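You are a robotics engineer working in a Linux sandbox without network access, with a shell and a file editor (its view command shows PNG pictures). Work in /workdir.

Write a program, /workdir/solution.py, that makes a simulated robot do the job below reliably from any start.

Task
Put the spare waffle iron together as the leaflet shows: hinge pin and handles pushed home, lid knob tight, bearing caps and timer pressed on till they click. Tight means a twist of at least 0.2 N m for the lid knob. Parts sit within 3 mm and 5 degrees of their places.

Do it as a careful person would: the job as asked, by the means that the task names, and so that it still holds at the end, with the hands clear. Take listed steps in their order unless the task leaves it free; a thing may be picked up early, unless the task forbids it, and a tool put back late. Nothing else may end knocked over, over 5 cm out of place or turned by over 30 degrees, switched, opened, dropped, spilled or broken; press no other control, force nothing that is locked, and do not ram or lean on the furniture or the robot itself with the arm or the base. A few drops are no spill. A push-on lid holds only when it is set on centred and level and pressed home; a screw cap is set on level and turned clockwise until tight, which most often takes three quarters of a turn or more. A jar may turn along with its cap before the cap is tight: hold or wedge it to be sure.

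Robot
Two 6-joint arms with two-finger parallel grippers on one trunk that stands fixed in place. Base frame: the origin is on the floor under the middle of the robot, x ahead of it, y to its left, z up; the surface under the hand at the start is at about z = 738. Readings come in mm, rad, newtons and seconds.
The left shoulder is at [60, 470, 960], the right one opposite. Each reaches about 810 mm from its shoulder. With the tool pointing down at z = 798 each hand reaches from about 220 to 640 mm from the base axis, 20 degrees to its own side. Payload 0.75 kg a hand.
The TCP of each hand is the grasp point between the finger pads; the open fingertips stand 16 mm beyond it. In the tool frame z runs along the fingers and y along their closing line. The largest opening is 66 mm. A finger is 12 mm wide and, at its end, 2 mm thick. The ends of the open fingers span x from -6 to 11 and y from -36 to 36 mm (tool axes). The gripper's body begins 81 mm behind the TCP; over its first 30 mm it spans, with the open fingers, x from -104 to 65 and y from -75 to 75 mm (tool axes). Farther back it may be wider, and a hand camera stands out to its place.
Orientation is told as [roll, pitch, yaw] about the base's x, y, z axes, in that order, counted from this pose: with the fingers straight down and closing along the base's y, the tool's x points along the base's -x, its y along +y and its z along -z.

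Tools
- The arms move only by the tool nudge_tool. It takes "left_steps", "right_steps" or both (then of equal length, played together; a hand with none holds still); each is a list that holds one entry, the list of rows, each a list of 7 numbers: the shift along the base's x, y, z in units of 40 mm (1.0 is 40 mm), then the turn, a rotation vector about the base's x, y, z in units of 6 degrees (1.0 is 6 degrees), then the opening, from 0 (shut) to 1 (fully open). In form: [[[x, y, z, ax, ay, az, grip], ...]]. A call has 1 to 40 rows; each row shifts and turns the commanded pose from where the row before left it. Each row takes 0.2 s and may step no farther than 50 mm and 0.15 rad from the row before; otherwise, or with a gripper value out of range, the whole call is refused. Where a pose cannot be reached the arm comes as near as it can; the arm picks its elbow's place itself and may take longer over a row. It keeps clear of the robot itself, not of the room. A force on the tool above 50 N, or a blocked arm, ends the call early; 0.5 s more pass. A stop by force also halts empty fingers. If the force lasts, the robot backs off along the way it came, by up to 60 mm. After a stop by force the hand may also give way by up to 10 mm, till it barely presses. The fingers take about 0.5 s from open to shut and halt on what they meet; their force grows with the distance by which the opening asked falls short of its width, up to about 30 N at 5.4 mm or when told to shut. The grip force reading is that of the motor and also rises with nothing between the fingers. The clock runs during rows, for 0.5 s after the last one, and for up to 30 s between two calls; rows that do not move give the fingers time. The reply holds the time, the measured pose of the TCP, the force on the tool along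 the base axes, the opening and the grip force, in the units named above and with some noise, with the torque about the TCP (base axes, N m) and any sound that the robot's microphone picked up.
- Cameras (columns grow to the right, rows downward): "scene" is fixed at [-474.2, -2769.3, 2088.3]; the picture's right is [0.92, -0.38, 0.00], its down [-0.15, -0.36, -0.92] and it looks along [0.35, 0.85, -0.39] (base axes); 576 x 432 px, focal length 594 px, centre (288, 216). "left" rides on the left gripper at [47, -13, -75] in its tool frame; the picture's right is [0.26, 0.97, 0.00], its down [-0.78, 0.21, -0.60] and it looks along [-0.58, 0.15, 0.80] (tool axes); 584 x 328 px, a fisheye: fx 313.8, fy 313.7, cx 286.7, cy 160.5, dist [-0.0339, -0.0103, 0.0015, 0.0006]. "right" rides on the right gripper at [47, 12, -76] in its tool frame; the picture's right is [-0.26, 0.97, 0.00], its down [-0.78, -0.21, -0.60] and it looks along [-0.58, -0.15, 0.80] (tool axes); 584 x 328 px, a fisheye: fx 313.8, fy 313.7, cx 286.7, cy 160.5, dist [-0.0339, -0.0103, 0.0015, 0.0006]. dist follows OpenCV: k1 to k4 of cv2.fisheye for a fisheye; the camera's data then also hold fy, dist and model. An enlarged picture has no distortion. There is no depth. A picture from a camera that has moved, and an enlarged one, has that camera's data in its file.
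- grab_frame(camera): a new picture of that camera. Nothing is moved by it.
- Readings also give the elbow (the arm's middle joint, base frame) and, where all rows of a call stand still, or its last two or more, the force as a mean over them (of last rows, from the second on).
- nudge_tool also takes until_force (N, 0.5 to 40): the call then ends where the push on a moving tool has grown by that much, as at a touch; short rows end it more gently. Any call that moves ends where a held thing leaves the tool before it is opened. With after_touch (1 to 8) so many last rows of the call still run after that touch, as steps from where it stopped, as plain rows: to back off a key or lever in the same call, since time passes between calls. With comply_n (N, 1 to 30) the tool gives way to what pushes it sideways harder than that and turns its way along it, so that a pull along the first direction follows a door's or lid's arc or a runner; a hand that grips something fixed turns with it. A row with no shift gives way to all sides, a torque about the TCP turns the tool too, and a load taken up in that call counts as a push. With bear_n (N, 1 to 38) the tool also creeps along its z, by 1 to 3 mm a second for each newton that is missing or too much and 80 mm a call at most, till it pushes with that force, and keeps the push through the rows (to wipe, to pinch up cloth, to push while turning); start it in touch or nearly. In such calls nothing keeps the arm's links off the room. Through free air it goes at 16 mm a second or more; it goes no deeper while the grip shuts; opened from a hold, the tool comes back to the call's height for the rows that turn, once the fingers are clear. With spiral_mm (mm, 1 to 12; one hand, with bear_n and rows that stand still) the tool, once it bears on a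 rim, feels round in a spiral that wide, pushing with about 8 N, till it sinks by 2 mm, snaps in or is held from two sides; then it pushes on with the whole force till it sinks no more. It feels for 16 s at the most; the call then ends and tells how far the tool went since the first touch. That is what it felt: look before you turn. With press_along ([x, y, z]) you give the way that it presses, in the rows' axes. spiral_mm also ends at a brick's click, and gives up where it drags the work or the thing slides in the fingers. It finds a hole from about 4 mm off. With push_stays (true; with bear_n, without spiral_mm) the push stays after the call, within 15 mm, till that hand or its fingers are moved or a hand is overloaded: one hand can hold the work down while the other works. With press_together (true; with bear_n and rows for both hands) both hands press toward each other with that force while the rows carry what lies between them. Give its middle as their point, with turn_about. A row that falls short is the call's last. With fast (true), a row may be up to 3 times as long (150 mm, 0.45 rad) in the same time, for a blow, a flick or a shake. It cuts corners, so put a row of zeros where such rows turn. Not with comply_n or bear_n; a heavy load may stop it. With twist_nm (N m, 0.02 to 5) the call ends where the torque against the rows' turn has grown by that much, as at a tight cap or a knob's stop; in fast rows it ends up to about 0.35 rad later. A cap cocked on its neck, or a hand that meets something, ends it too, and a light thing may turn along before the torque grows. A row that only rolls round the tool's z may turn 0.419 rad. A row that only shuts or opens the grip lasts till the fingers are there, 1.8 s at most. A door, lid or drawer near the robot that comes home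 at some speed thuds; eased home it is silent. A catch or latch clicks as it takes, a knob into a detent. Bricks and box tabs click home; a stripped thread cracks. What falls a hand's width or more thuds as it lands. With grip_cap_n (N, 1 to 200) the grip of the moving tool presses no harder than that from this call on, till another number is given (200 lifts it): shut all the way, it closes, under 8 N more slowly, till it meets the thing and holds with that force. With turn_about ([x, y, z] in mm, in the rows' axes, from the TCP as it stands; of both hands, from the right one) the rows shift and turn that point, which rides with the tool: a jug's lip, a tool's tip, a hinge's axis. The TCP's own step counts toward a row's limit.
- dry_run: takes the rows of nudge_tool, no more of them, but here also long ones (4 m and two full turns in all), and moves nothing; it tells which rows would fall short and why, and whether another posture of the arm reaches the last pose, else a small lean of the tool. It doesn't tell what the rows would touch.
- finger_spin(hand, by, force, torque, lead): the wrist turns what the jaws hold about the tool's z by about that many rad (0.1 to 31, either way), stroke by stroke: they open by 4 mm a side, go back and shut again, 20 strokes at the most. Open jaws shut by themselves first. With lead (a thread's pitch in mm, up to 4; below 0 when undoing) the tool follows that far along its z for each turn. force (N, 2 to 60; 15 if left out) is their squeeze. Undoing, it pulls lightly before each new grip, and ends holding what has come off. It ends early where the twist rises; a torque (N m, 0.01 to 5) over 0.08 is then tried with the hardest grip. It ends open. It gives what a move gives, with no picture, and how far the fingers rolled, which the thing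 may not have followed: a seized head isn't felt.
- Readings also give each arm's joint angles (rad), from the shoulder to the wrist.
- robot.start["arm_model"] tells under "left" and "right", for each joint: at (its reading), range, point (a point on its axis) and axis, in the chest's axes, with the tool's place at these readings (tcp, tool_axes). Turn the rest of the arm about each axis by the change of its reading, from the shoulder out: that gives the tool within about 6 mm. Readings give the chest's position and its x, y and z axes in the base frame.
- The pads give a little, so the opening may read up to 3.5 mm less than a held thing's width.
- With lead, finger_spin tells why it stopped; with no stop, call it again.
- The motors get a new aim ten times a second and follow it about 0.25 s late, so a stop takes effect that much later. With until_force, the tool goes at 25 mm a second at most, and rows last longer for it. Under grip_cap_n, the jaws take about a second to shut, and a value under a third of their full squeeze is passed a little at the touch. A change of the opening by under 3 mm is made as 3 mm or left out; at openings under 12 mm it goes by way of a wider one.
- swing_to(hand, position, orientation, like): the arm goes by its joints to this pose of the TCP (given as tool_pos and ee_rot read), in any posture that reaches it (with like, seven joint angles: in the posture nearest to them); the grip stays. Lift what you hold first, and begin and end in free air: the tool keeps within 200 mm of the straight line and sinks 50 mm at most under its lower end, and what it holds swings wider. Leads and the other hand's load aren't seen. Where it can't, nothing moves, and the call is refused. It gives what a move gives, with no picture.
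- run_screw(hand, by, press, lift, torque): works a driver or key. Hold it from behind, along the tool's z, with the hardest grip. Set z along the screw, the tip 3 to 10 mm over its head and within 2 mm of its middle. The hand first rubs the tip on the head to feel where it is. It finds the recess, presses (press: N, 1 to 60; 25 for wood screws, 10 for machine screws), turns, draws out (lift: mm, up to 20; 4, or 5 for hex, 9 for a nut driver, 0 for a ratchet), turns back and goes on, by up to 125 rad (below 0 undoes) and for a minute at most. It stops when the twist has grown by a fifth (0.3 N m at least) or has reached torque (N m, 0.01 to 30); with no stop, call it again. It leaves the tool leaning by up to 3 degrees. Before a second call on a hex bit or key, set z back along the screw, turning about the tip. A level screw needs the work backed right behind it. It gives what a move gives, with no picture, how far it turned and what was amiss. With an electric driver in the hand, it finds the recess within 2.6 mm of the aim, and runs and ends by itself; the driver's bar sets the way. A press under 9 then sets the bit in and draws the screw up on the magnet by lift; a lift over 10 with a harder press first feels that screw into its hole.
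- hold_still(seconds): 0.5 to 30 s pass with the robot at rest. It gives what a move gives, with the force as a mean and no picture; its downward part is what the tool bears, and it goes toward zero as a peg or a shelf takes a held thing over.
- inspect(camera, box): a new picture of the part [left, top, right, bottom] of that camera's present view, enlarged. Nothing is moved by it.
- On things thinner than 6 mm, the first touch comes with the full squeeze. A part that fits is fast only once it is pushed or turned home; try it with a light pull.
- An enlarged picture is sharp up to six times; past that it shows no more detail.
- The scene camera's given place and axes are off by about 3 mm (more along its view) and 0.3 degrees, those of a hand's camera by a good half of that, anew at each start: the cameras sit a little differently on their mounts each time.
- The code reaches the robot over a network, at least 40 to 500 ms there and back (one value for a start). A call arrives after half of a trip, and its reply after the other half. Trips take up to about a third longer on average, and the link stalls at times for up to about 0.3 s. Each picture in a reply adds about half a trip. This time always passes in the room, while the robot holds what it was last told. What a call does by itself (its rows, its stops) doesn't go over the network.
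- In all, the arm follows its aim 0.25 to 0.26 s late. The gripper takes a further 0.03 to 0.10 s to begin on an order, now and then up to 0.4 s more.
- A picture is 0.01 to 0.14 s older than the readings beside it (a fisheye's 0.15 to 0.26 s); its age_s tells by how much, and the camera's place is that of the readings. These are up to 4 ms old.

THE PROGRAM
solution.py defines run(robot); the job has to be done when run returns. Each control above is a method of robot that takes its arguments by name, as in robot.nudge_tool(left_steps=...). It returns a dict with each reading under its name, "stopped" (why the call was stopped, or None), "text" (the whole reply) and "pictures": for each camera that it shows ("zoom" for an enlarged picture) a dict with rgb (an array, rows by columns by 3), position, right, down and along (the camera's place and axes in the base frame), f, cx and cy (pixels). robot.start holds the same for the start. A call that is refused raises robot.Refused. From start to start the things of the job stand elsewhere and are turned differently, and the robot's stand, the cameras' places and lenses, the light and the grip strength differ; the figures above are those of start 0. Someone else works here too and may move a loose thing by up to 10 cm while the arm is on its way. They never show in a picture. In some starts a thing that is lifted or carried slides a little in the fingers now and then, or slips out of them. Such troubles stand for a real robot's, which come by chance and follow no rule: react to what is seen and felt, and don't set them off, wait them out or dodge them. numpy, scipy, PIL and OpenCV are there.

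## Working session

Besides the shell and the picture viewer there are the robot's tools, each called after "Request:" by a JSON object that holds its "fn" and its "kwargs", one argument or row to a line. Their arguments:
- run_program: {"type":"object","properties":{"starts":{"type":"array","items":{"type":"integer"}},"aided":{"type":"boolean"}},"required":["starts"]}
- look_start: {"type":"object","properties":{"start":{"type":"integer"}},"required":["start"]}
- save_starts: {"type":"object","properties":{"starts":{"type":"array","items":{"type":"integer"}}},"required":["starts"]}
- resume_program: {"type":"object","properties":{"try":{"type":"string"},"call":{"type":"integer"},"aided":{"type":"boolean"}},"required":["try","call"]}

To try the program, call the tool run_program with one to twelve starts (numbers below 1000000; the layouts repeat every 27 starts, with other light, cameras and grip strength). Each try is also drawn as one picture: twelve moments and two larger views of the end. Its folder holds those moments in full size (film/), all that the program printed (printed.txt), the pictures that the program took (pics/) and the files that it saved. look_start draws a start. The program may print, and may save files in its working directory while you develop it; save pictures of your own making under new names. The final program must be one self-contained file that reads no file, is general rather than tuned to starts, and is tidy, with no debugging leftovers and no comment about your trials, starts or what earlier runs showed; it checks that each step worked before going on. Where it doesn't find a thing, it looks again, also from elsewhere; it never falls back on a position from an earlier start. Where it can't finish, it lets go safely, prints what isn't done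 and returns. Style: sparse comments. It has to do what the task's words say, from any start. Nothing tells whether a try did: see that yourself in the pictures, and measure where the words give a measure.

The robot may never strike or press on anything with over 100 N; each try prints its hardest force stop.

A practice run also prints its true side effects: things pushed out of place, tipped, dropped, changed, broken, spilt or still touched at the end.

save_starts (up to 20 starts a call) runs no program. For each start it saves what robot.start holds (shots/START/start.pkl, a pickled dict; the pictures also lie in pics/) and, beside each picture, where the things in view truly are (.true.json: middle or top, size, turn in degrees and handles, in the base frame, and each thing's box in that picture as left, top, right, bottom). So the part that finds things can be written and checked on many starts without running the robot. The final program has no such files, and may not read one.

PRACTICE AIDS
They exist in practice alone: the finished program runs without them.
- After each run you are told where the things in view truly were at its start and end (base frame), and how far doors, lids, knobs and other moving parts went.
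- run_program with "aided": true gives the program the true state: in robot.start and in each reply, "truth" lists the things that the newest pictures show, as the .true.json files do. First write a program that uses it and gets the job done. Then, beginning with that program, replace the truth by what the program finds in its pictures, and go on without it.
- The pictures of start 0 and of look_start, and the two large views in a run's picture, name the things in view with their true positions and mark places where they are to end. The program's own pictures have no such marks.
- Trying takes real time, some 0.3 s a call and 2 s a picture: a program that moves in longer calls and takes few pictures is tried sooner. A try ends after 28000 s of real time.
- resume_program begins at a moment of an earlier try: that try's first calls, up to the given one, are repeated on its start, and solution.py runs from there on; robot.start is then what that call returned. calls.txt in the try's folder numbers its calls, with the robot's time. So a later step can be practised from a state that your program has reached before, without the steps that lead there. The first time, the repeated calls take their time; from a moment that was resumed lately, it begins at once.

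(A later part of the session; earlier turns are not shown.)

```bash
cd /workdir && cat src/g_find.py src/h_world.py
```

```text
# ---------------------------------------------------------------- finding parts on the table

RED, BLUE, DARK, GREEN, PLAIN = range(5)
UPRIGHT = np.eye(4)


def resting(kind, R):
    """The pose of a part that lies on the table, turned by R."""
    P = kind.skin @ R.T
    return pose((*-P[:, :2].mean(0), -P[:, 2].min()), R)


def toppled(kind):
    """The ways in which a small part can lie other than upright, so far as they look different."""
    ways = {BLOCK: (ry, rx), CAP: (ry, rx), HANDLE: (rx,), KNOB: (rx,), TIMER: (rx, ry)}.get(kind, ())
    turns = [about(k * np.pi / 2) for about in ways for k in (BOTH if kind is TIMER else (1,))]
    return [resting(kind, R) for R in turns + [rx(np.pi)] * (kind in (BLOCK, CAP, KNOB, TIMER))]


def colours(view):
    """How much each pixel is red, blue, dark, green, or none of these."""
    if not hasattr(view, "colours"):
        rgb = cv2.GaussianBlur(view.rgb.astype(np.float32), (0, 0), 1.0)
        light = rgb.mean(2)
        r, g, b = np.moveaxis(rgb + 8, 2, 0)
        bright = np.percentile(light[view.free], 85) if view.free.any() else 200
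        red, blue, green = (np.clip(v, 0, 1) for v in (
            ((r - g) / r - 0.25) / 0.12, ((b - r) / b - 0.25) / 0.15, ((g - r) / g - 0.12) / 0.1 * (g > b)))
        vivid = np.maximum(red, blue)
        dark = np.clip((0.68 - light / bright) / 0.15, 0, 1) * (1 - vivid)
        view.colours = np.array([red, blue, dark, green, (1 - vivid) * (1 - dark)], np.float32)
    return view.colours


def paint(kind, P):
    """The colour of points on a part, or -1 where it tells nothing."""
    x, y, z = P.T
    if kind is FRAME:
        return np.where((abs(x - 140) < 20) & (abs(y + 72) < 18), RED, DARK)
    if kind is PIN:
        return np.where(y < -17, RED, -1)
    if kind is TIMER:
        top = np.where((abs(x) < 16) & (abs(y - 6.5) < 6), GREEN, np.where(np.hypot(x, y + 9.4) < 3.5, RED, -1))
        return np.where(z > 18, np.where((abs(x) > 8) & (y < -4), PLAIN, top), PLAIN)
    return np.full(len(P), {BLOCK: BLUE, HANDLE: RED, CAP: DARK, KNOB: DARK, EARED: DARK, BOSSED: DARK}.get(kind, -1))


def some(rows, most):
    return rows[np.random.RandomState(0).permutation(len(rows))[:most]]


def tint(view, kind, C):
    """How well the colours in a view agree with a part at C."""
    P = some(kind.skin, 1500)
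    uv = view.cam.pixels(apply(C, P))
    shown = view.inside(uv) & ~kind.shape.hides(P, inv(C)[:3, 3], -1.5)
    height = apply(view.arm.eye.pose() @ C, P)[:, 2]
    shown &= (paint(kind, P) != PLAIN) | (height > height.max() - 4)
    colour, (u, v) = paint(kind, P)[shown], uv[shown].round().astype(int).T
    agree = [min(1.0, colours(view)[c, v, u][colour == c].mean() * (3 if c == GREEN else 1))
             for c in np.unique(colour) if c >= 0 and (colour == c).sum() > 3]
    return np.mean(agree) if agree else 1.0


class Stencil:
    """What a part that rests in a given way shows from above: rows of x, y, level, direction or colour, weight."""

    def __init__(self, kind, rest):
        s, above = kind.shape, apply(inv(rest), (0, 0, 5000))
        X, seen, outline = s.facing(above)
        P, D = apply(rest, X), s.D @ rest[:3, :3].T
        keep = seen & (np.abs(D[:, 2]) < 0.3) & ~s.hides(X, above)
        keep &= (np.maximum(s.A @ rest[2, :3], s.B @ rest[2, :3]) > 0.5) & (P[:, 2] > 3)
        level = lambda z: np.round(z / 6) * 6
        edges = np.c_[P[:, :2], level(P[:, 2]), np.arctan2(D[:, 1], D[:, 0]), 1.0 + outline]
        self.edges = some(edges[keep], 110)
        self.edges[:, 4] /= self.edges[:, 4].sum()
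        P, colour = apply(rest, kind.skin), paint(kind, kind.skin)
        keep = (colour >= 0) & ~s.hides(kind.skin, above, -0.8)
        groups = [some(np.c_[P[:, :2], level(P[:, 2]), colour][keep & (colour == c)], 16) for c in set(colour[keep])]
        self.spots = np.vstack([np.zeros((0, 5))] + [np.c_[g, np.full(len(g), 0.6 / len(g) / len(groups))]
                                                     for g in groups])
        self.reach = np.linalg.norm(self.edges[:, :2], axis=1).max()


class Sweep:
    """Slides a stencil over a view that is laid out on the table, within a rectangle of it."""

    def __init__(self, view, C, stencil, low, high, free):
        self.view, self.C, self.stencil, self.free = view, C, stencil, free
        self.cell = np.clip(stencil.reach / 28, 1.5, 4.0)
        self.pad = int(stencil.reach / self.cell) + 6
        self.count = np.maximum(((high - low) / self.cell).astype(int), 1)
        self.origin = low - self.pad * self.cell
        self.grid = np.moveaxis(np.indices(self.count + 2 * self.pad), 0, -1) * self.cell + self.origin
        scale = view.cam.f[0] / np.linalg.norm(apply(C, (*(low + high) / 2, 0)))
        self.blur = 2 if scale * self.cell < 2.8 else 4 if scale * self.cell < 5.5 else 7
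        self.levels, self.layers = {}, {}

    def layer(self, z, direction=None, colour=None):
        if z not in self.levels:
            P = apply(self.C, np.dstack([self.grid, np.full(self.grid.shape[:2], z)]))
            uv = self.view.cam.pixels(P)
            ok = self.view.inside(uv) & (P[..., 2] > 30)
            u, v = np.moveaxis(np.where(ok[..., None], uv + 0.5, 0).astype(int), -1, 0)
            self.levels[z] = u, v, (ok & self.free[v, u]).astype(np.float32), np.gradient(uv, axis=(0, 1))
        u, v, ok, (along_x, along_y) = self.levels[z]
        key = z, direction, colour
        if key not in self.layers:
            if colour is None:
                t = along_x * np.cos(direction * np.pi / 16) + along_y * np.sin(direction * np.pi / 16)
                k = np.round(np.arctan2(t[..., 0], -t[..., 1]) / np.pi * BINS).astype(int) % BINS
                self.layers[key] = self.view.edge_maps(self.blur)[k, v, u] * ok
            else:
                self.layers[key] = (colours(self.view)[colour, v, u] - 0.5) * ok
        return self.layers[key], ok

    def scores(self, yaw, first, count):
        total, shown = np.zeros((2, *count), np.float32)
        R = rz(yaw)[:2, :2] / self.cell
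        for rows in (self.stencil.edges, self.stencil.spots):
            places = np.round(rows[:, :2] @ R.T).astype(int) + self.pad + first
            for (i, j), (z, what, weight) in zip(places.tolist(), rows[:, 2:].tolist()):
                if rows is self.stencil.edges:
                    layer, ok = self.layer(z, direction=round((what + yaw) / np.pi * 16) % 16)
                    shown += weight * ok[i:i + count[0], j:j + count[1]]
                else:
                    layer, ok = self.layer(z, colour=int(what))
                total += weight * layer[i:i + count[0], j:j + count[1]]
        return total / np.maximum(shown, 0.75) - (shown < 0.45)

    def places(self, turns, most):
        """The likeliest places, each as its score and a few poses."""
        step = self.cell / self.stencil.reach
        yaws = np.arange(0, 2 * np.pi / turns, max(2 * step, 6 * DEG)) if turns else np.zeros(1)
        stack = np.array([self.scores(yaw, 0, self.count) for yaw in yaws])
        best, found = stack.max(0), []
        while len(found) < most and best.max() > 0.12:
            at = np.array(np.unravel_index(best.argmax(), best.shape))
            by_yaw, poses = stack[(slice(None), *(slice(max(a - 2, 0), a + 3) for a in at))].max((1, 2)), []
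            for _ in range(2 if turns else 1):
                coarse = yaws[by_yaw.argmax()]
                by_yaw[np.abs(wrap(yaws - coarse, 2 * np.pi / max(turns, 1))) < 0.5] = -9
                fine = coarse + (np.arange(-3, 4) * 1.5 * DEG if turns else np.zeros(1))
                near = np.array([self.scores(yaw, at - 3, (7, 7)) for yaw in fine])
                k, i, j = np.unravel_index(near.argmax(), near.shape)
                poses.append((near.max(), flat(*self.grid[tuple(at + self.pad - 3 + (i, j))], 0, fine[k])))
            top = max(score for score, _ in poses)
            found.append((top, [T for score, T in poses if score > 0.7 * top]))
            best[np.linalg.norm(np.moveaxis(np.indices(best.shape), 0, -1) - at, axis=2) * self.cell < 28] = -9
        return found


# ---------------------------------------------------------------- moving and looking

class Trouble(Exception):
    """A step that did not work."""


class Missing(Trouble):
    """A part that is nowhere to be seen."""


class Part(Body):
    def __init__(self, belief, kind, parent, local, cov):
        super().__init__(belief, parent, local, cov, kind.shape)
        self.kind, self.fitted, self.trust, self.sense, self.rested = kind, False, 1, 0.0, local

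    def centre(self):
        return apply(self.pose(), self.shape.middle)

    def rides_on(self, body):
        return self.parent is body or (isinstance(self.parent, Part) and self.parent.rides_on(body))


def alike(kind, T):
    """All poses in which a part looks as at T."""
    turns = kind.turns or 24
    return [T @ flat(0, 0, 0, 2 * np.pi * k / turns) for k in range(turns)]


def seen_from(T, cov):
    """A covariance given at the pose T of a body's axes, in the body's own axes."""
    return adjoint(T) @ cov @ adjoint(T).T


def lying(local, shift, turn):
    return seen_from(pose(R=local[:3, :3].T), spread(shift, shift, 0.15, 0.05, 0.05, turn))


class Room:
    """What one arm and its load have to keep clear of."""

    def __init__(self, world, arm, partner=True, without=()):
        self.arm, self.floor, self.partner = arm, world.table.local[2, 3], partner
        other = world.other(arm)
        things = [apply(p.pose(), p.kind.skin) for p in world.parts if not p.rides_on(arm) and p not in without]
        self.things = cKDTree(np.vstack([world.leaflet] + things), balanced_tree=False)
        self.other_hand = cKDTree(apply(other.pose(), hand_points(other.width)))
        self.other_limbs = cKDTree(other.limbs())

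    def from_partner(self, q, P=None):
        P, limbs = apply(self.arm.pose(q), hand_points(66))[::3] if P is None else P, self.arm.limbs(q)
        return min(nearest(self.other_hand, P, 65).min() - 25, nearest(self.other_limbs, P, 110).min() - 70,
                   nearest(self.other_hand, limbs, 110).min() - 70, nearest(self.other_limbs, limbs, 150).min() - 110)

    def clearance(self, q, width, load=None):
        """How far the arm at q stays from everything, up to 40 mm; load is points in the tool's axes."""
        P = hand_points(width)
        slack = np.clip(-0.12 * (P[:, 2] + 15), 0, 9)
        if load is not None:
            P, slack = np.vstack([P, load]), np.r_[slack, np.zeros(len(load))]
        P = apply(self.arm.pose(q), P)
        apart = np.min([nearest(self.things, P, 50), P[:, 2] - self.floor, from_platform(P)], axis=0) - slack
        return min(self.from_partner(q, P[::3]) if self.partner else 40, apart.min(),
                   nearest(self.things, self.arm.limbs(q), 90).min() - 50, 40)


def nearest(tree, points, most):
    return tree.query(points, distance_upper_bound=most)[0]


class Rig:
    """The robot with what it knows of the table."""

    def __init__(self, robot):
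        self.robot, self.belief = robot, Belief()
        self.left, self.right = self.arms = [Arm(hand, robot.start, self.belief) for hand in SIDE]
        self.table = Body(self.belief, None, flat(0, 0, 740), spread(0, 0, 7, 0, 0, 0))
        self.parts, self.lost, self.leaflet = [], [], np.zeros((1, 3))
        self.clicks = self.pops = self.tries = 0

    def other(self, arm):
        return self.right if arm is self.left else self.left

    def note(self, reply):
        for arm in self.arms:
            arm.note(reply)
        self.reply = reply
        heard = str(reply.get("heard"))
        self.clicks += heard.count("snap") + heard.count("click")
        self.pops += heard.count("pop")
        return reply

    def send(self, plans, **how):
        """Plays rows for one or both arms; False if they were cut short."""
        count = max(len(rows) for rows in plans.values())
        for arm in plans:
            self.get_in_step(arm)
        for first in range(0, count, 40):
            steps = {arm.hand + "_steps": [(rows + arm.still(count - len(rows)))[first:first + 40]]
                     for arm, rows in plans.items()}
            reply = self.note(self.robot.nudge_tool(**steps, **how))
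            if reply["stopped"] or any("out of reach" in key for key in reply):
                for arm in self.arms:
                    arm.lose_track()
                for arm in self.arms:
                    if arm.held and "left the tool" in str(reply["stopped"]) and f"{arm.hand} hand" in reply["stopped"]:
                        arm.slipped = True
                        raise Trouble(f"the {arm.held.kind.name} slipped out")
                return False
        return True

    def get_in_step(self, arm):
        """Rows count from the robot's own aim; a swing on the spot makes that known again."""
        T, arm.astray = arm.astray, None
        if T is not None:
            try:
                self.note(self.robot.swing_to(
                    hand=arm.hand, position=T[:3, 3].tolist(), like=np.insert(arm.q, 2, 0).tolist(),
                    orientation=Rotation.from_matrix(T[:3, :3] @ DOWN).as_euler("xyz").tolist()))
            except self.robot.Refused:
                arm.astray = arm.command

    def set_grip(self, arm, width):
        arm.grip = float(np.clip(width / 66, 0, 1))
        self.send({arm: arm.still(4)})

    def line(self, arm, A, B, step):
        far, turned = gap(A, B)
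        n = int(max(far / step, turned * 300 / step)) + 1
        path = [arm.joints(blend(A, B, (k + 1) / n), 0.0) for k in range(n)]
        return None if any(q is None for q in path) else path

    def glide(self, arm, T, step=12.0, **how):
        """A straight move of the tool."""
        path = None if T is None else self.line(arm, arm.pose(), T, step)
        if path is None:
            raise Trouble(f"the {arm.hand} hand does not reach")
        free = self.send({arm: arm.rows(path) + arm.still(2)}, **how)
        if free and arm.touching is None:
            arm.learn()
        return free

    def play(self, arm, poses, push=(0, 0, 0)):
        """Goes through some poses, a row for each, with a steady push."""
        path = [arm.joints(T, 0.0) for T in poses]
        if any(q is None for q in path):
            raise Trouble(f"the {arm.hand} hand does not reach")
        arm.pushing = vec(*push)
        self.send({arm: arm.rows(path, [arm.pushing] * len(path)) + arm.still(1)})

    def settle(self, arm, goal, within=0.8, tries=4):
        """Repeats small moves till the tool is at the pose that goal() gives."""
        for _ in range(tries):
            far, turned = gap(arm.pose(), goal())
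            if far < within and turned < within * DEG:
                break
            self.glide(arm, goal(), 6.0)

    def load_of(self, arm):
        carried = [apply(inv(arm.pose()) @ p.pose(), p.kind.coarse) for p in self.parts if p.rides_on(arm)]
        return thinned(np.vstack(carried), 12.0) if carried else None

    def raised(self, arm, T, height):
        """A pose above T, drawn in towards the shoulder as far as it has to be."""
        inward = unit((shoulder(arm.hand) - T[:3, 3]) * (1, 1, 0))
        return next((B for B in (shifted(T, height * EZ + inward * d) for d in range(0, 200, 20))
                     if arm.joints(B) is not None), None)

    def climb(self, arm, q, aside, height, step):
        """Legs that lead from q a step aside and then straight up; None if they are out of reach."""
        legs, A = [], arm.pose(q)
        for shift, up in ((aside, min(height, 25) * (any(aside) and not aside[2])), (0 * aside, height)):
            if any(shift) or up:
                B = self.raised(arm, shifted(A, shift), up)
                legs.append(None if B is None else self.line(arm, A, B, step))
                if legs[-1] is None:
                    return None
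                A = B
        return legs

    def route(self, arm, q, room):
        """Legs of a way to q: up, across by the joints and down, with a step aside where that is needed."""
        load, step = self.load_of(arm), 34.0 if arm.held is None else 24.0
        width, dice, heights = max(arm.width, 66 * arm.grip), self.belief.dice, (0, 50, 110, 180, 260)
        ends = [(arm.pose(e)[:3, 3], min(room.clearance(e, width, load), 26) - 2) for e in (arm.q, q)]
        ways = [(-back * arm.pose()[:3, 2], a, 0 * EZ, b) for back in (0, 35)
                for a, b in sorted(((a, b) for a in heights for b in heights), key=sum)]
        ways += [(vec(*dice.randn(2), 0) * (50 + k / 2), dice.choice(heights), vec(*dice.randn(2), 0) * 70 * (k % 3 == 2),
                  dice.choice(heights)) for k in range(240)]
        best = (-99, None)
        for aside, up, beside, down in ways:
            rise, fall = self.climb(arm, arm.q, aside, up, 0.7 * step), self.climb(arm, q, beside, down, 0.7 * step)
            if rise is None or fall is None:
                continue
            a, fall = rise[-1][-1] if rise else arm.q, sum(fall, [q])[::-1]
            n = int(max(np.abs(fall[0] - a) * (650, 650, 500, 300, 300, 270)) / step) + 1
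            legs = rise + [list(np.linspace(a, fall[0], n + 1)[1:]), fall[1:]]
            path = sum(legs, [])
            worst = min([0] + [4 * (STRENGTH - arm.effort(p, arm.borne))
                               for before, p in zip([arm.q] + path, path) if arm.borne and p[1] < before[1]])
            for p in path[2::4] + path[::4] + path[1::2]:
                if worst < best[0]:
                    break
                need = min([26] + [c + 0.18 * np.linalg.norm(arm.pose(p)[:3, 3] - at) for at, c in ends])
                worst = min(worst, (room.clearance(p, width, load) - need) / (2 + 0.45 * max(need, 0)))
            if worst > best[0]:
                best = worst, legs
            if best[0] > -0.25 * any(aside) - 0.01:
                break
        return best[1] if best[0] > -1 - 0.3 * self.tries else None

    def travel(self, arm, T):
        q = arm.joints(T)
        legs = None if q is None else self.route(arm, q, Room(self, arm))
        if legs is None:
            raise Trouble(f"no free way for the {arm.hand} hand")
        arm.watched = None
        rows = sum((arm.rows(leg) + arm.still(2) for leg in legs if leg), [])
        if not self.send({arm: rows}):
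            raise Trouble(f"the {arm.hand} hand was stopped on its way")
        arm.learn()

    def rest(self, arm):
        T = pose((280, 480 * SIDE[arm.hand], 1030), DOWN)
        if arm.touching is None and gap(arm.pose(), T)[0] > 40:
            self.travel(arm, T)

    def viewpoints(self, arm, target, distance, steepness, pixel=(290, 115)):
        """Reachable tool poses that show the target from the given steepness, the handiest first."""
        ray = arm.eye.local[:3, :3] @ arm.lens.T[:3, :3].T @ arm.lens.rays(pixel)
        side = unit(np.cross(ray, EX))
        M = np.array([ray, side, np.cross(ray, side)])
        outward, found = np.arctan2(*(target - shoulder(arm.hand))[1::-1]), []
        for elevation in steepness:
            for bearing in outward + np.arange(-90, 91, 15) * DEG:
                for roll in (0, -0.5, 0.5):
                    R = rz(bearing) @ ry(elevation * DEG) @ rx(roll) @ M
                    T = pose(target - R @ (ray * distance + arm.eye.local[:3, 3]), R)
                    q = arm.joints(T, 0.12)
                    if q is not None and from_platform(np.linspace(target, target - R @ ray * distance, 20)).min() > 30:
                        found.append((abs(q[3]) + 0.5 * abs(q[5]) + 0.015 * abs(elevation - steepness[0]), T))
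        return [T for _, T in sorted(found, key=lambda f: f[0])]

    def go_to_any(self, arm, poses):
        room = Room(self, arm)
        for T in poses:
            if room.clearance(arm.joints(T), 66, self.load_of(arm)) > 25:
                try:
                    self.travel(arm, T)
                    return True
                except Trouble:
                    pass
        return False

    def picture(self, arm, at=None, size=None):
        """A view of the hand's camera; if a point is given, enlarged to so many mm around it."""
        limit, half = vec(*arm.lens.rgb.shape[1::-1]), np.inf
        if at is not None:
            P = apply(inv(arm.eye.pose()), at)
            half = max(size / 2 * arm.lens.f[0] / np.linalg.norm(P), 45)
        if half > 0.7 * limit[1]:
            pic = self.robot.grab_frame(camera=arm.hand)["pictures"][arm.hand]
        else:
            half = min(half, limit[1] / 2)
            middle = np.clip(arm.lens.pixels(P), half, limit - half)
            box = np.r_[middle - half, middle + half].astype(int).tolist()
            pic = self.robot.inspect(camera=arm.hand, box=box)["pictures"]["zoom"]
        view = View(pic)
        view.arm = arm
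        arm.mask(view)
        return view

    def pictures(self, arms, at, size):
        """Views of a point by those hands that have it before their cameras."""
        for arm in arms:
            P = apply(inv(arm.eye.pose()), at)
            off = np.abs(arm.lens.pixels(P) - arm.lens.c) - 0.3 * size * arm.lens.f[0] / np.linalg.norm(P)
            if np.all(off < arm.lens.c) and np.linalg.norm(P) < 700:
                yield self.picture(arm, at, size)

    def in_the_way(self, view, part):
        back, other = inv(view.arm.eye.pose()), self.other(view.arm)
        sight = unit(apply(back, part.centre()))
        near = [(p.shape, back @ p.pose()) for p in self.parts if p is not part and np.linalg.norm(
            np.cross(sight, apply(back, p.centre()))) < p.shape.size + part.shape.size]
        return near + [(hand_shape(other.width), back @ other.pose())]

    def expect(self, view, part):
        C, _, S = self.belief.relative(view.arm.eye, part)
        return Fit(view, part.shape, C, S, self.in_the_way(view, part))

    def measure(self, view, part, least=0.41):
        """Fits a part to a view and takes that in; None if the view does not show enough of it."""
        fit = self.expect(view, part)
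        if fit.trace().weight.sum() < 14:
            return None
        fit = fit.best(self.belief.dice)
        good = bool(fit.shown > 12 and fit.match - 0.006 * fit.strain > least and fit.strain < 35)
        if good:
            self.belief.take(view.arm.eye, part, fit)
        self.record(view, part, fit, good)
        return good

    def record(self, view, part, fit, good):
        pass

    def search(self, view, parts, loosen, leeways=(3, 8)):
        """Measures parts; if none of them fits, again with the leeway that loosen gives."""
        results = [self.measure(view, p) for p in parts]
        if any(results) or all(r is None for r in results):
            return any(results)
        kept = self.belief.P.copy()
        for much in leeways:
            loosen(much)
            if any([self.measure(view, p, 0.46 + 0.004 * much) for p in parts]):
                return True
        self.belief.P = kept
        return False

    def unsettle(self, much=1.0):
        """A touch may have shifted the work, and its parts within their play."""
        play = {FRAME: spread(1, 1, 0.02, 0.01, 0.01, 0.4) * much ** 2, HOUSING: spread(0.5, 0.1, 0.1, 0.2, 0.03, 0.03),
                LID: seen_from(pose((-116, 0, 10)), spread(0.3, 0.3, 0.1, 0.1, 0.05, 0.5))}
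        for part in self.parts:
            if part.fitted:
                part.loosen(play.get(part.kind, spread(0.2, 0.2, 0.1, 0.2, 0.2, 0.3)))

    def measure_work(self, view, but=None, leeways=(3, 8)):
        """Measures what is built so far, beginning with the parts that show most."""
        shown = {p: self.expect(view, p).trace(2000).weight.sum() for p in self.parts if p.fitted and p is not but}
        built = sorted((p for p in shown if shown[p] >= 14), key=lambda p: -shown[p])
        seen = self.search(view, built[:2], self.unsettle, leeways)
        return any([self.measure(view, p) for p in built[2:]]) or seen

    def lose(self, part):
        self.parts.remove(part)
        self.lost.append(part)
        part.fitted = False
        return Trouble(f"the {part.kind.name} is not where it was")

    def calibrate_mount(self, arm):
        for width in (40, 66):
            self.set_grip(arm, width)
            view = self.picture(arm, arm.pose()[:3, 3], 95)
            view.free = view.rgb.max(2) > 0
            C, _, S = self.belief.relative(arm.eye, arm.fingers)
            fit = Fit(view, finger_edges(arm.width), C, S).best(self.belief.dice)
            if fit.match > 0.45:
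                self.belief.take(arm.eye, arm.fingers, fit)
            self.record(view, arm.fingers, fit, fit.match > 0.45)
```

```bash
cd /workdir && cat src/i_survey.py
```

```text
# ---------------------------------------------------------------- looking over the table

LARGE = (FRAME, EARED, BOSSED, LID, HOUSING, PAN)
SMALL = (BLOCK, HANDLE, PIN, TIMER, CAP, KNOB)
PAIRS = (BLOCK, HANDLE, CAP)
LOOKS = {"right": ((400, -560), (690, -620), (640, -360), (590, -150), (380, -260), (380, -80)),
         "left": ((400, 260), (680, 380), (630, 140), (560, -80), (380, -20))}
MIDDLES = ((600, -150), (660, -230), (560, -60), (700, -80), (500, -260), (450, -100), (600, 80), (600, -400))
STENCILS = {}
HOLLOW = np.array([(-36.5, y, z) for y in range(-5, 6, 2) for z in range(7, 14)])
RIM = np.array([(-36.8, y, z) for y in pm(10.3) for z in range(3, 18, 2)]
               + [(-36.8, y, z) for y in range(-9, 10, 2) for z in pm(8.2, 10)])


def telltale(kind, X):
    """The edges that tell a part from one that is much like it, or from itself turned round."""
    x, y, z = X.T
    return {EARED: abs(y) > 88, HOUSING: (z > 28) | (x > 182), PAN: z > 17, LID: abs(x) > 97,
            KNOB: (z > 16) | (z < 1)}.get(kind, z > 16)


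def by_pieces(fit, kind):
    """For each third of a part and for its telltale: the share that is in view, and how much of that fits."""
    eye = inv(fit.C)[:3, 3]
    X, seen, _ = fit.shape.facing(eye)
    seen[seen] = ~fit.shape.hides(X[seen], eye)
    along = X[:, np.ptp(X[:, :2], axis=0).argmax()]
    third = np.digitize(along, np.percentile(along[seen], (33, 67)))
    pieces = np.array([third == 0, third == 1, third == 2, telltale(kind, X)])
    t = fit.trace(9999)
    if len(t.uv) < 12:
        return np.zeros((2, 4))
    t.search(4)
    trust = t.pull(fit.C, max(1.0, 0.25 * fit.view.cam.f[0] / np.linalg.norm(eye)))[1]
    shown = pieces[:, t.index].sum(1)
    return shown / (pieces[:, seen].sum(1) + 1e-9), pieces[:, t.index] @ trust / (shown + 1e-9)


class Trial:
    """A kind of part tried at a place in a view."""

    def __init__(self, kind, local, fit, bar):
        self.kind, self.local, self.fit, self.rank, self.good = kind, local, fit, 0.0, False
        if fit.shown > (60 if kind in LARGE else 10) and fit.strain < 30:
            shares, fits = by_pieces(fit, kind)
            worth = fit.worth() - max(0.0, 0.5 - tint(fit.view, kind, fit.C))
            self.rank = worth + 0.4 * (fits[3] - 0.5) * (shares[3] > 0.2) - 0.12 * (kind in (PAN, BOSSED))
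            self.good = worth > bar and fits.min() > 0.35 and shares.min() > (0.4 if kind in LARGE else 0.7)


class Finder(Rig):
    def __init__(self, robot):
        super().__init__(robot)
        self.probe = Part(self.belief, KNOB, self.table, np.eye(4), np.zeros((6, 6)))
        self.turn, self.leads, self.handled, self.dropped = 0, [], [], []

    def of_kind(self, kind):
        return [p for p in self.parts if p.kind is kind]

    def missing(self):
        return [k for k in LARGE + SMALL if len(self.of_kind(k)) < 1 + (k in PAIRS)]

    def unexplained(self, view, claimed=()):
        """The pixels that show no known thing."""
        back, other = inv(view.arm.eye.pose()), self.other(view.arm)
        covered = np.zeros(view.free.shape, np.uint8)
        clouds = [(apply(p.pose(), p.kind.coarse), 7) for p in self.parts] + [(P, 7) for P in claimed] + [
            (self.leaflet, 11), (apply(other.pose(), hand_points(66)), 15), (other.limbs(), 45)]
        for P, radius in clouds:
            P = apply(back, P)
            P = P[P[:, 2] > 20]
            sizes = radius * view.cam.f[0] / np.linalg.norm(P, axis=1)
            for uv, size in zip(view.cam.pixels(P).round().astype(int).tolist(), sizes.round().astype(int).tolist()):
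                cv2.circle(covered, uv, size, 1, -1)
        return covered == 0

    def candidates(self, view, kind, free):
        if kind not in STENCILS:
            STENCILS[kind] = [(rest, Stencil(kind, rest)) for rest in [UPRIGHT] + toppled(kind)]
        eye, found = inv(self.table.pose()) @ view.arm.eye.pose(), []
        low, high = np.maximum(eye[:2, 3] - 430, (260 if kind in LARGE else 200, -860)), np.minimum(eye[:2, 3] + 430, (880, 620))
        for rest, stencil in STENCILS[kind][:None if self.turn or kind in self.handled else 1]:
            sweep = Sweep(view, inv(eye), stencil, low, high, free)
            found += [(score, [T @ rest for T in poses])
                      for score, poses in sweep.places(kind.turns if abs(rest[2, 2]) > 0.5 else 1, 2 if kind in LARGE else 3)]
        return [(score, poses) for score, poses in found if np.linalg.norm((poses[0] - eye)[:3, 3]) < 600]

    def anywhere(self, kind, local):
        """How little is known of a part's pose at first; a large one that was dropped may lean on something."""
        return lying(local, 60, 30) + spread(0, 0, 8, 5, 5, 0) * (kind in LARGE and kind in self.dropped)

    def trial(self, view, kind, local, leeway):
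        probe = self.probe
        probe.kind, probe.shape = kind, kind.shape
        probe.put(self.table, local, self.anywhere(kind, local))
        wide = self.expect(view, probe)
        sight, up = unit(kind.shape.middle - inv(wide.C0)[:3, 3]), local[2, :3]
        pinned = np.zeros((6, 6))
        pinned[:3, :3] = (np.eye(3) - np.outer(sight, sight)) / leeway ** 2
        pinned[3:, 3:] = np.outer(up, up) * (kind.shape.size / leeway) ** 2
        S = np.linalg.inv(np.linalg.inv(wide.S) + pinned)
        wide.C = Fit(view, kind.shape, wide.C0, (S + S.T) / 2, wide.others).best(self.belief.dice).C
        return Trial(kind, local, wide.refine(), 0.58 - 0.04 * self.turn)

    def adopt(self, trial):
        kind, local, fit, view = trial.kind, trial.local, trial.fit, trial.fit.view
        part = next((p for p in self.lost if p.kind is kind), None)
        if part is None:
            part = Part(self.belief, kind, self.table, local, self.anywhere(kind, local))
        else:
            self.lost.remove(part)
            part.put(self.table, local, self.anywhere(kind, local))
        self.belief.take(view.arm.eye, part, fit)
        part.trust, part.sense = 1, 0.0
        self.parts.append(part)
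        self.record(view, part, fit, True)
        self.check_ends(view, part)

    def crowded(self, kind, local):
        P = apply(self.table.pose() @ local, kind.coarse)
        return any((nearest(cKDTree(apply(p.pose(), p.kind.coarse)[:, :2]), P[:, :2], 6) < 6).mean() > 0.2
                   for p in self.parts if p.parent is self.table)

    def find_large(self, view):
        """The best fit goes first; one that is too little in view is not taken, but keeps others off its place."""
        free, claimed = self.unexplained(view), []
        hints = [(kind, view.arm.eye.pose(), self.table.pose() @ T) for kind in self.missing() if kind in LARGE
                 for score, poses in self.candidates(view, kind, free) if score > 0.2 for T in poses]
        while hints:
            trials = [self.trial(view, kind, self.sighted_anew(view, eye, T), 5.0) for kind, eye, T in hints]
            self.noted(view, trials)
            best = max(trials, key=lambda t: t.rank)
            if best.good:
                self.adopt(best)
            elif best.rank > 0.55:
                claimed.append(apply(view.arm.eye.pose() @ best.fit.C, best.kind.coarse))
                self.follow_up(best)
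            hints = [h for h, t in zip(hints, trials) if t.rank > 0.35 and t.kind in self.missing()
                     and t is not best and (gap(t.local, best.local)[0] > 100 or best.rank < 0.55 and not best.good)]
        return claimed

    def sighted_anew(self, view, eye, T):
        """The place on the table that a view shows where it showed T, when its camera was thought to be at eye."""
        now = inv(self.table.pose()) @ view.arm.eye.pose()
        T = now @ inv(eye) @ T
        return flat(*(now + (T - now) * now[2, 3] / (now - T)[2, 3])[:2, 3], 0, yaw_of(T))

    def find_small(self, view, claimed):
        """Each place that may show a small part is enlarged, and all kinds that come into question are tried on it."""
        free, arm = self.unexplained(view, claimed), view.arm
        hints = [(score, kind, T) for kind in self.missing() if kind in SMALL
                 for score, poses in self.candidates(view, kind, free) if score > 0.45 for T in poses]
        for _, _, at in sorted(hints, key=lambda h: -h[0]):
            here = [h for h in hints if gap(h[2], at)[0] < 25]
            hints = [h for h in hints if gap(h[2], at)[0] >= 25]
            here = [(kind, T) for _, kind, T in here if kind in self.missing() and not self.crowded(kind, T)]
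            if here:
                close = self.picture(arm, apply(self.table.pose() @ at, (0, 0, 15)), 130)
                trials = [self.trial(close, kind, T, 3.0) for kind, T in here]
                self.noted(close, trials)
                best = max(trials, key=lambda t: t.rank)
                if best.good:
                    self.adopt(best)
                else:
                    self.follow_up(best)

    def follow_up(self, trial):
        if trial.rank > 0.68 - 0.06 * self.turn:
            self.leads.append((trial.kind, trial.fit.view.arm.eye.pose() @ trial.fit.C))

    def noted(self, view, trials):
        pass

    def check_ends(self, view, part):
        """A handle is open, and so dark, at one end only; True if it turns out to lie the other way round."""
        if part.kind is not HANDLE:
            return False
        now = self.expect(view, part)
        fits = [max((Fit(view, part.shape, now.C @ flat(x, 0, 0, yaw), spread(2, 0.5, 0.5, 0.3, 0.3, 1), now.others)
                     .best(self.belief.dice) for x in (0, -7.3)), key=Fit.worth) for yaw in (np.pi, 0)]
        for k, fit in zip(BOTH, fits):
            part.sense += 1.5 * k * fit.match
            sight = inv(fit.C)[:3, 3] - HOLLOW.mean(0)
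            pixels = -unit(sight)[0] * 12 * view.cam.f[0] / np.linalg.norm(sight)
            P = apply(fit.C, np.vstack([HOLLOW, RIM]))
            hidden = any(shape.hides(apply(inv(C), P), inv(C)[:3, 3]).any() for shape, C in now.others)
            if pixels > 9 and view.inside(view.cam.pixels(P)).all() and not hidden:
                u, v = view.cam.pixels(P).round().astype(int).T
                hollow, rim = np.split(view.rgb[v, u].max(1) + 4.0, [len(HOLLOW)])
                part.sense += k * (0.7 - min(1.0, np.percentile(hollow, 25) / np.median(rim))) * min(pixels / 25, 1.5)
                self.noted_end(view, part, k, pixels, np.percentile(hollow, 25) / np.median(rim))
        if part.sense < 0:
            part.sense = -part.sense
            turned = flat((inv(now.C) @ fits[0].C)[0, 3], 0, 0, np.pi)
            part.put(part.parent, part.local @ turned, spread(1.5, 1.5, 0.5, 0.5, 0.5, 1.5))
            return True
        return False

    def noted_end(self, *a):
        pass

    def measure_all(self, view, but=None, within=420):
        """Checks the parts near the camera; one that is missed in plain view too often counts as lost."""
        eye = view.arm.eye.pose()[:3, 3]
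        near = [p for p in self.parts if p is not but and np.linalg.norm(p.centre() - eye) < within]
        for part in sorted(near, key=lambda p: (p.trust < 2, -p.shape.size)):
            if part.trust < 2 and not self.in_plain_view(view, part):
                continue
            seen = self.measure(view, part, 0.41 if part.trust > 1 else 0.51 - 0.03 * self.turn)
            part.trust = min(3, part.trust + (seen is True) - (seen is False and self.in_plain_view(view, part)))
            if part.trust <= 0 and part.parent is self.table and not part.fitted:
                self.lose(part)

    def scan(self, arm):
        view = self.picture(arm)
        self.measure_all(view, within=640)
        self.find_small(view, self.find_large(view))

    def find_mouth(self, arm, part):
        """Looks at a handle from one of its ends."""
        sideways = lambda T: -abs(unit((T @ arm.eye.local)[:3, 3] - part.centre()) @ part.pose()[:3, 0])
        poses = [T for far in (230, 300, 380) for T in self.viewpoints(arm, part.centre(), far, (45, 35, 55))]
        if self.go_to_any(arm, sorted(poses, key=lambda T: sideways(T) + 0.1 * self.belief.dice.rand())):
            self.measure_all(self.picture(arm))
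            close = self.picture(arm, part.centre(), 110)
            if part in self.parts and self.measure(close, part) and self.check_ends(close, part):
                self.measure(close, part)

    def in_plain_view(self, view, part):
        fit = self.expect(view, part)
        return by_pieces(fit, part.kind)[0].mean() > 0.7 and np.linalg.norm(fit.C[:3, 3]) < 540

    def look_at(self, arm, at, distance):
        at = at + self.belief.dice.randn(3) * (20, 20, 0) * self.turn
        steepness = np.roll((70, 60, 50, 40), -self.turn)
        if self.go_to_any(arm, self.viewpoints(arm, at, distance, steepness, (290, 120))):
            self.scan(arm)

    def spot_frame(self, view):
        known, self.parts = self.parts, []
        trials = [self.trial(view, FRAME, T @ flat(0, 0, 0, np.pi * (T[0, 1] < 0)), 5.0)
                  for _, poses in self.candidates(view, FRAME, view.free) for T in poses]
        self.parts = known
        self.noted(view, trials)
        best = max(trials, key=lambda t: t.rank, default=None)
        if best is None or not best.good:
            return False
        if self.parts:
            fit = self.expect(view, self.parts[0])
            fit.C = best.fit.C
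            self.belief.take(view.arm.eye, self.parts[0], fit.refine())
            self.record(view, self.parts[0], fit, True)
            return fit.strain < 25
        self.adopt(best)
        return True

    def view_frame(self, arm, wrists):
        """Measures the frame with the wrist turned in some ways; returns how often that worked."""
        frame, seen = self.parts[0], 0
        for wrist in wrists:
            self.leaflet = apply(frame.pose(), crust(corners(pm(260), (135, 345), (0, 275)), 12.0))
            rated = [(np.abs(arm.joints(T)[3::2] - wrist).sum() + max(0, far - 480) / 60, T) for far in (400, 480, 560, 640)
                     for T in self.viewpoints(arm, frame.centre(), far, (60, 70, 50, 40))]
            if self.go_to_any(arm, [T for _, T in sorted(rated, key=lambda r: r[0])]):
                seen += bool(self.measure(self.picture(arm), frame, 0.5))
        return seen

    def get_bearings(self, arm):
        """A hand's camera points some degrees off at first; views of the frame from several sides tell how far."""
        before, parts = self.belief.snapshot(), list(self.parts)
        for k, spot in enumerate(MIDDLES):
            self.turn = k // 3
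            at = parts[0].centre() + (*np.subtract(spot, MIDDLES[0]) / 3, 0) if parts else apply(self.table.pose(), (*spot, 0))
            steepness = np.roll((70, 60, 50, 40), -self.turn)
            if self.go_to_any(arm, [T for far in (450, 540) for T in self.viewpoints(arm, at, far, steepness, (290, 120))]):
                if self.spot_frame(self.picture(arm)) and self.view_frame(arm, ((0.5, 1), (-0.5, -1), (0, 0))) > 1:
                    self.parts[0].trust = 3
                    return
            self.belief.restore(before)
            self.parts = list(parts)
        raise Trouble("the frame is not found")

    def survey(self):
        """Looks over the table till each part has been seen twice, in each round from other places."""
        self.handled = [p.kind for p in self.lost]
        arms = self.arms if self.lost and self.lost[0].centre()[1] > 0 else self.arms[::-1]
        for self.turn in range(4):
            for arm in arms:
                mine = lambda T: outreach(arm.hand, T) < outreach(self.other(arm).hand, T)
                self.leads += [(p.kind, p.pose()) for p in self.lost if mine(p.pose()) and not self.turn]
                looks = list(LOOKS[arm.hand])
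                for _ in range(16):
                    self.leads = [(k, T) for k, T in self.leads if k in self.missing()]
                    lead = next((k for k, (_, T) in enumerate(self.leads) if mine(T)), None)
                    if lead is not None and (self.lost or not looks):
                        kind, T = self.leads.pop(lead)
                        self.look_at(arm, apply(T, kind.shape.middle), 300 + kind.shape.size)
                        self.leads = [(k, B) for k, B in self.leads if gap(T, B)[0] > 60]
                    elif looks and self.missing():
                        self.look_at(arm, apply(self.table.pose(), (*looks.pop(0), 0)), 450 - 35 * self.turn)
                for part in list(self.parts):
                    if part in self.parts and part.trust < 2 and mine(part.pose()):
                        self.look_at(arm, part.centre(), 260 + part.shape.size)
                for part in self.of_kind(HANDLE):
                    if part.sense < 0.33 and mine(part.pose()) and not part.fitted:
                        self.find_mouth(arm, part)
                self.rest(arm)
        self.turn = 0
        if self.missing():
            raise Missing("not found: " + ", ".join(kind.name for kind in self.missing()))

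    def find_anew(self, part):
        """Forgets how a part lies, as it may have been mistaken for itself turned over or round."""
        self.lose(part)
        self.survey()
```

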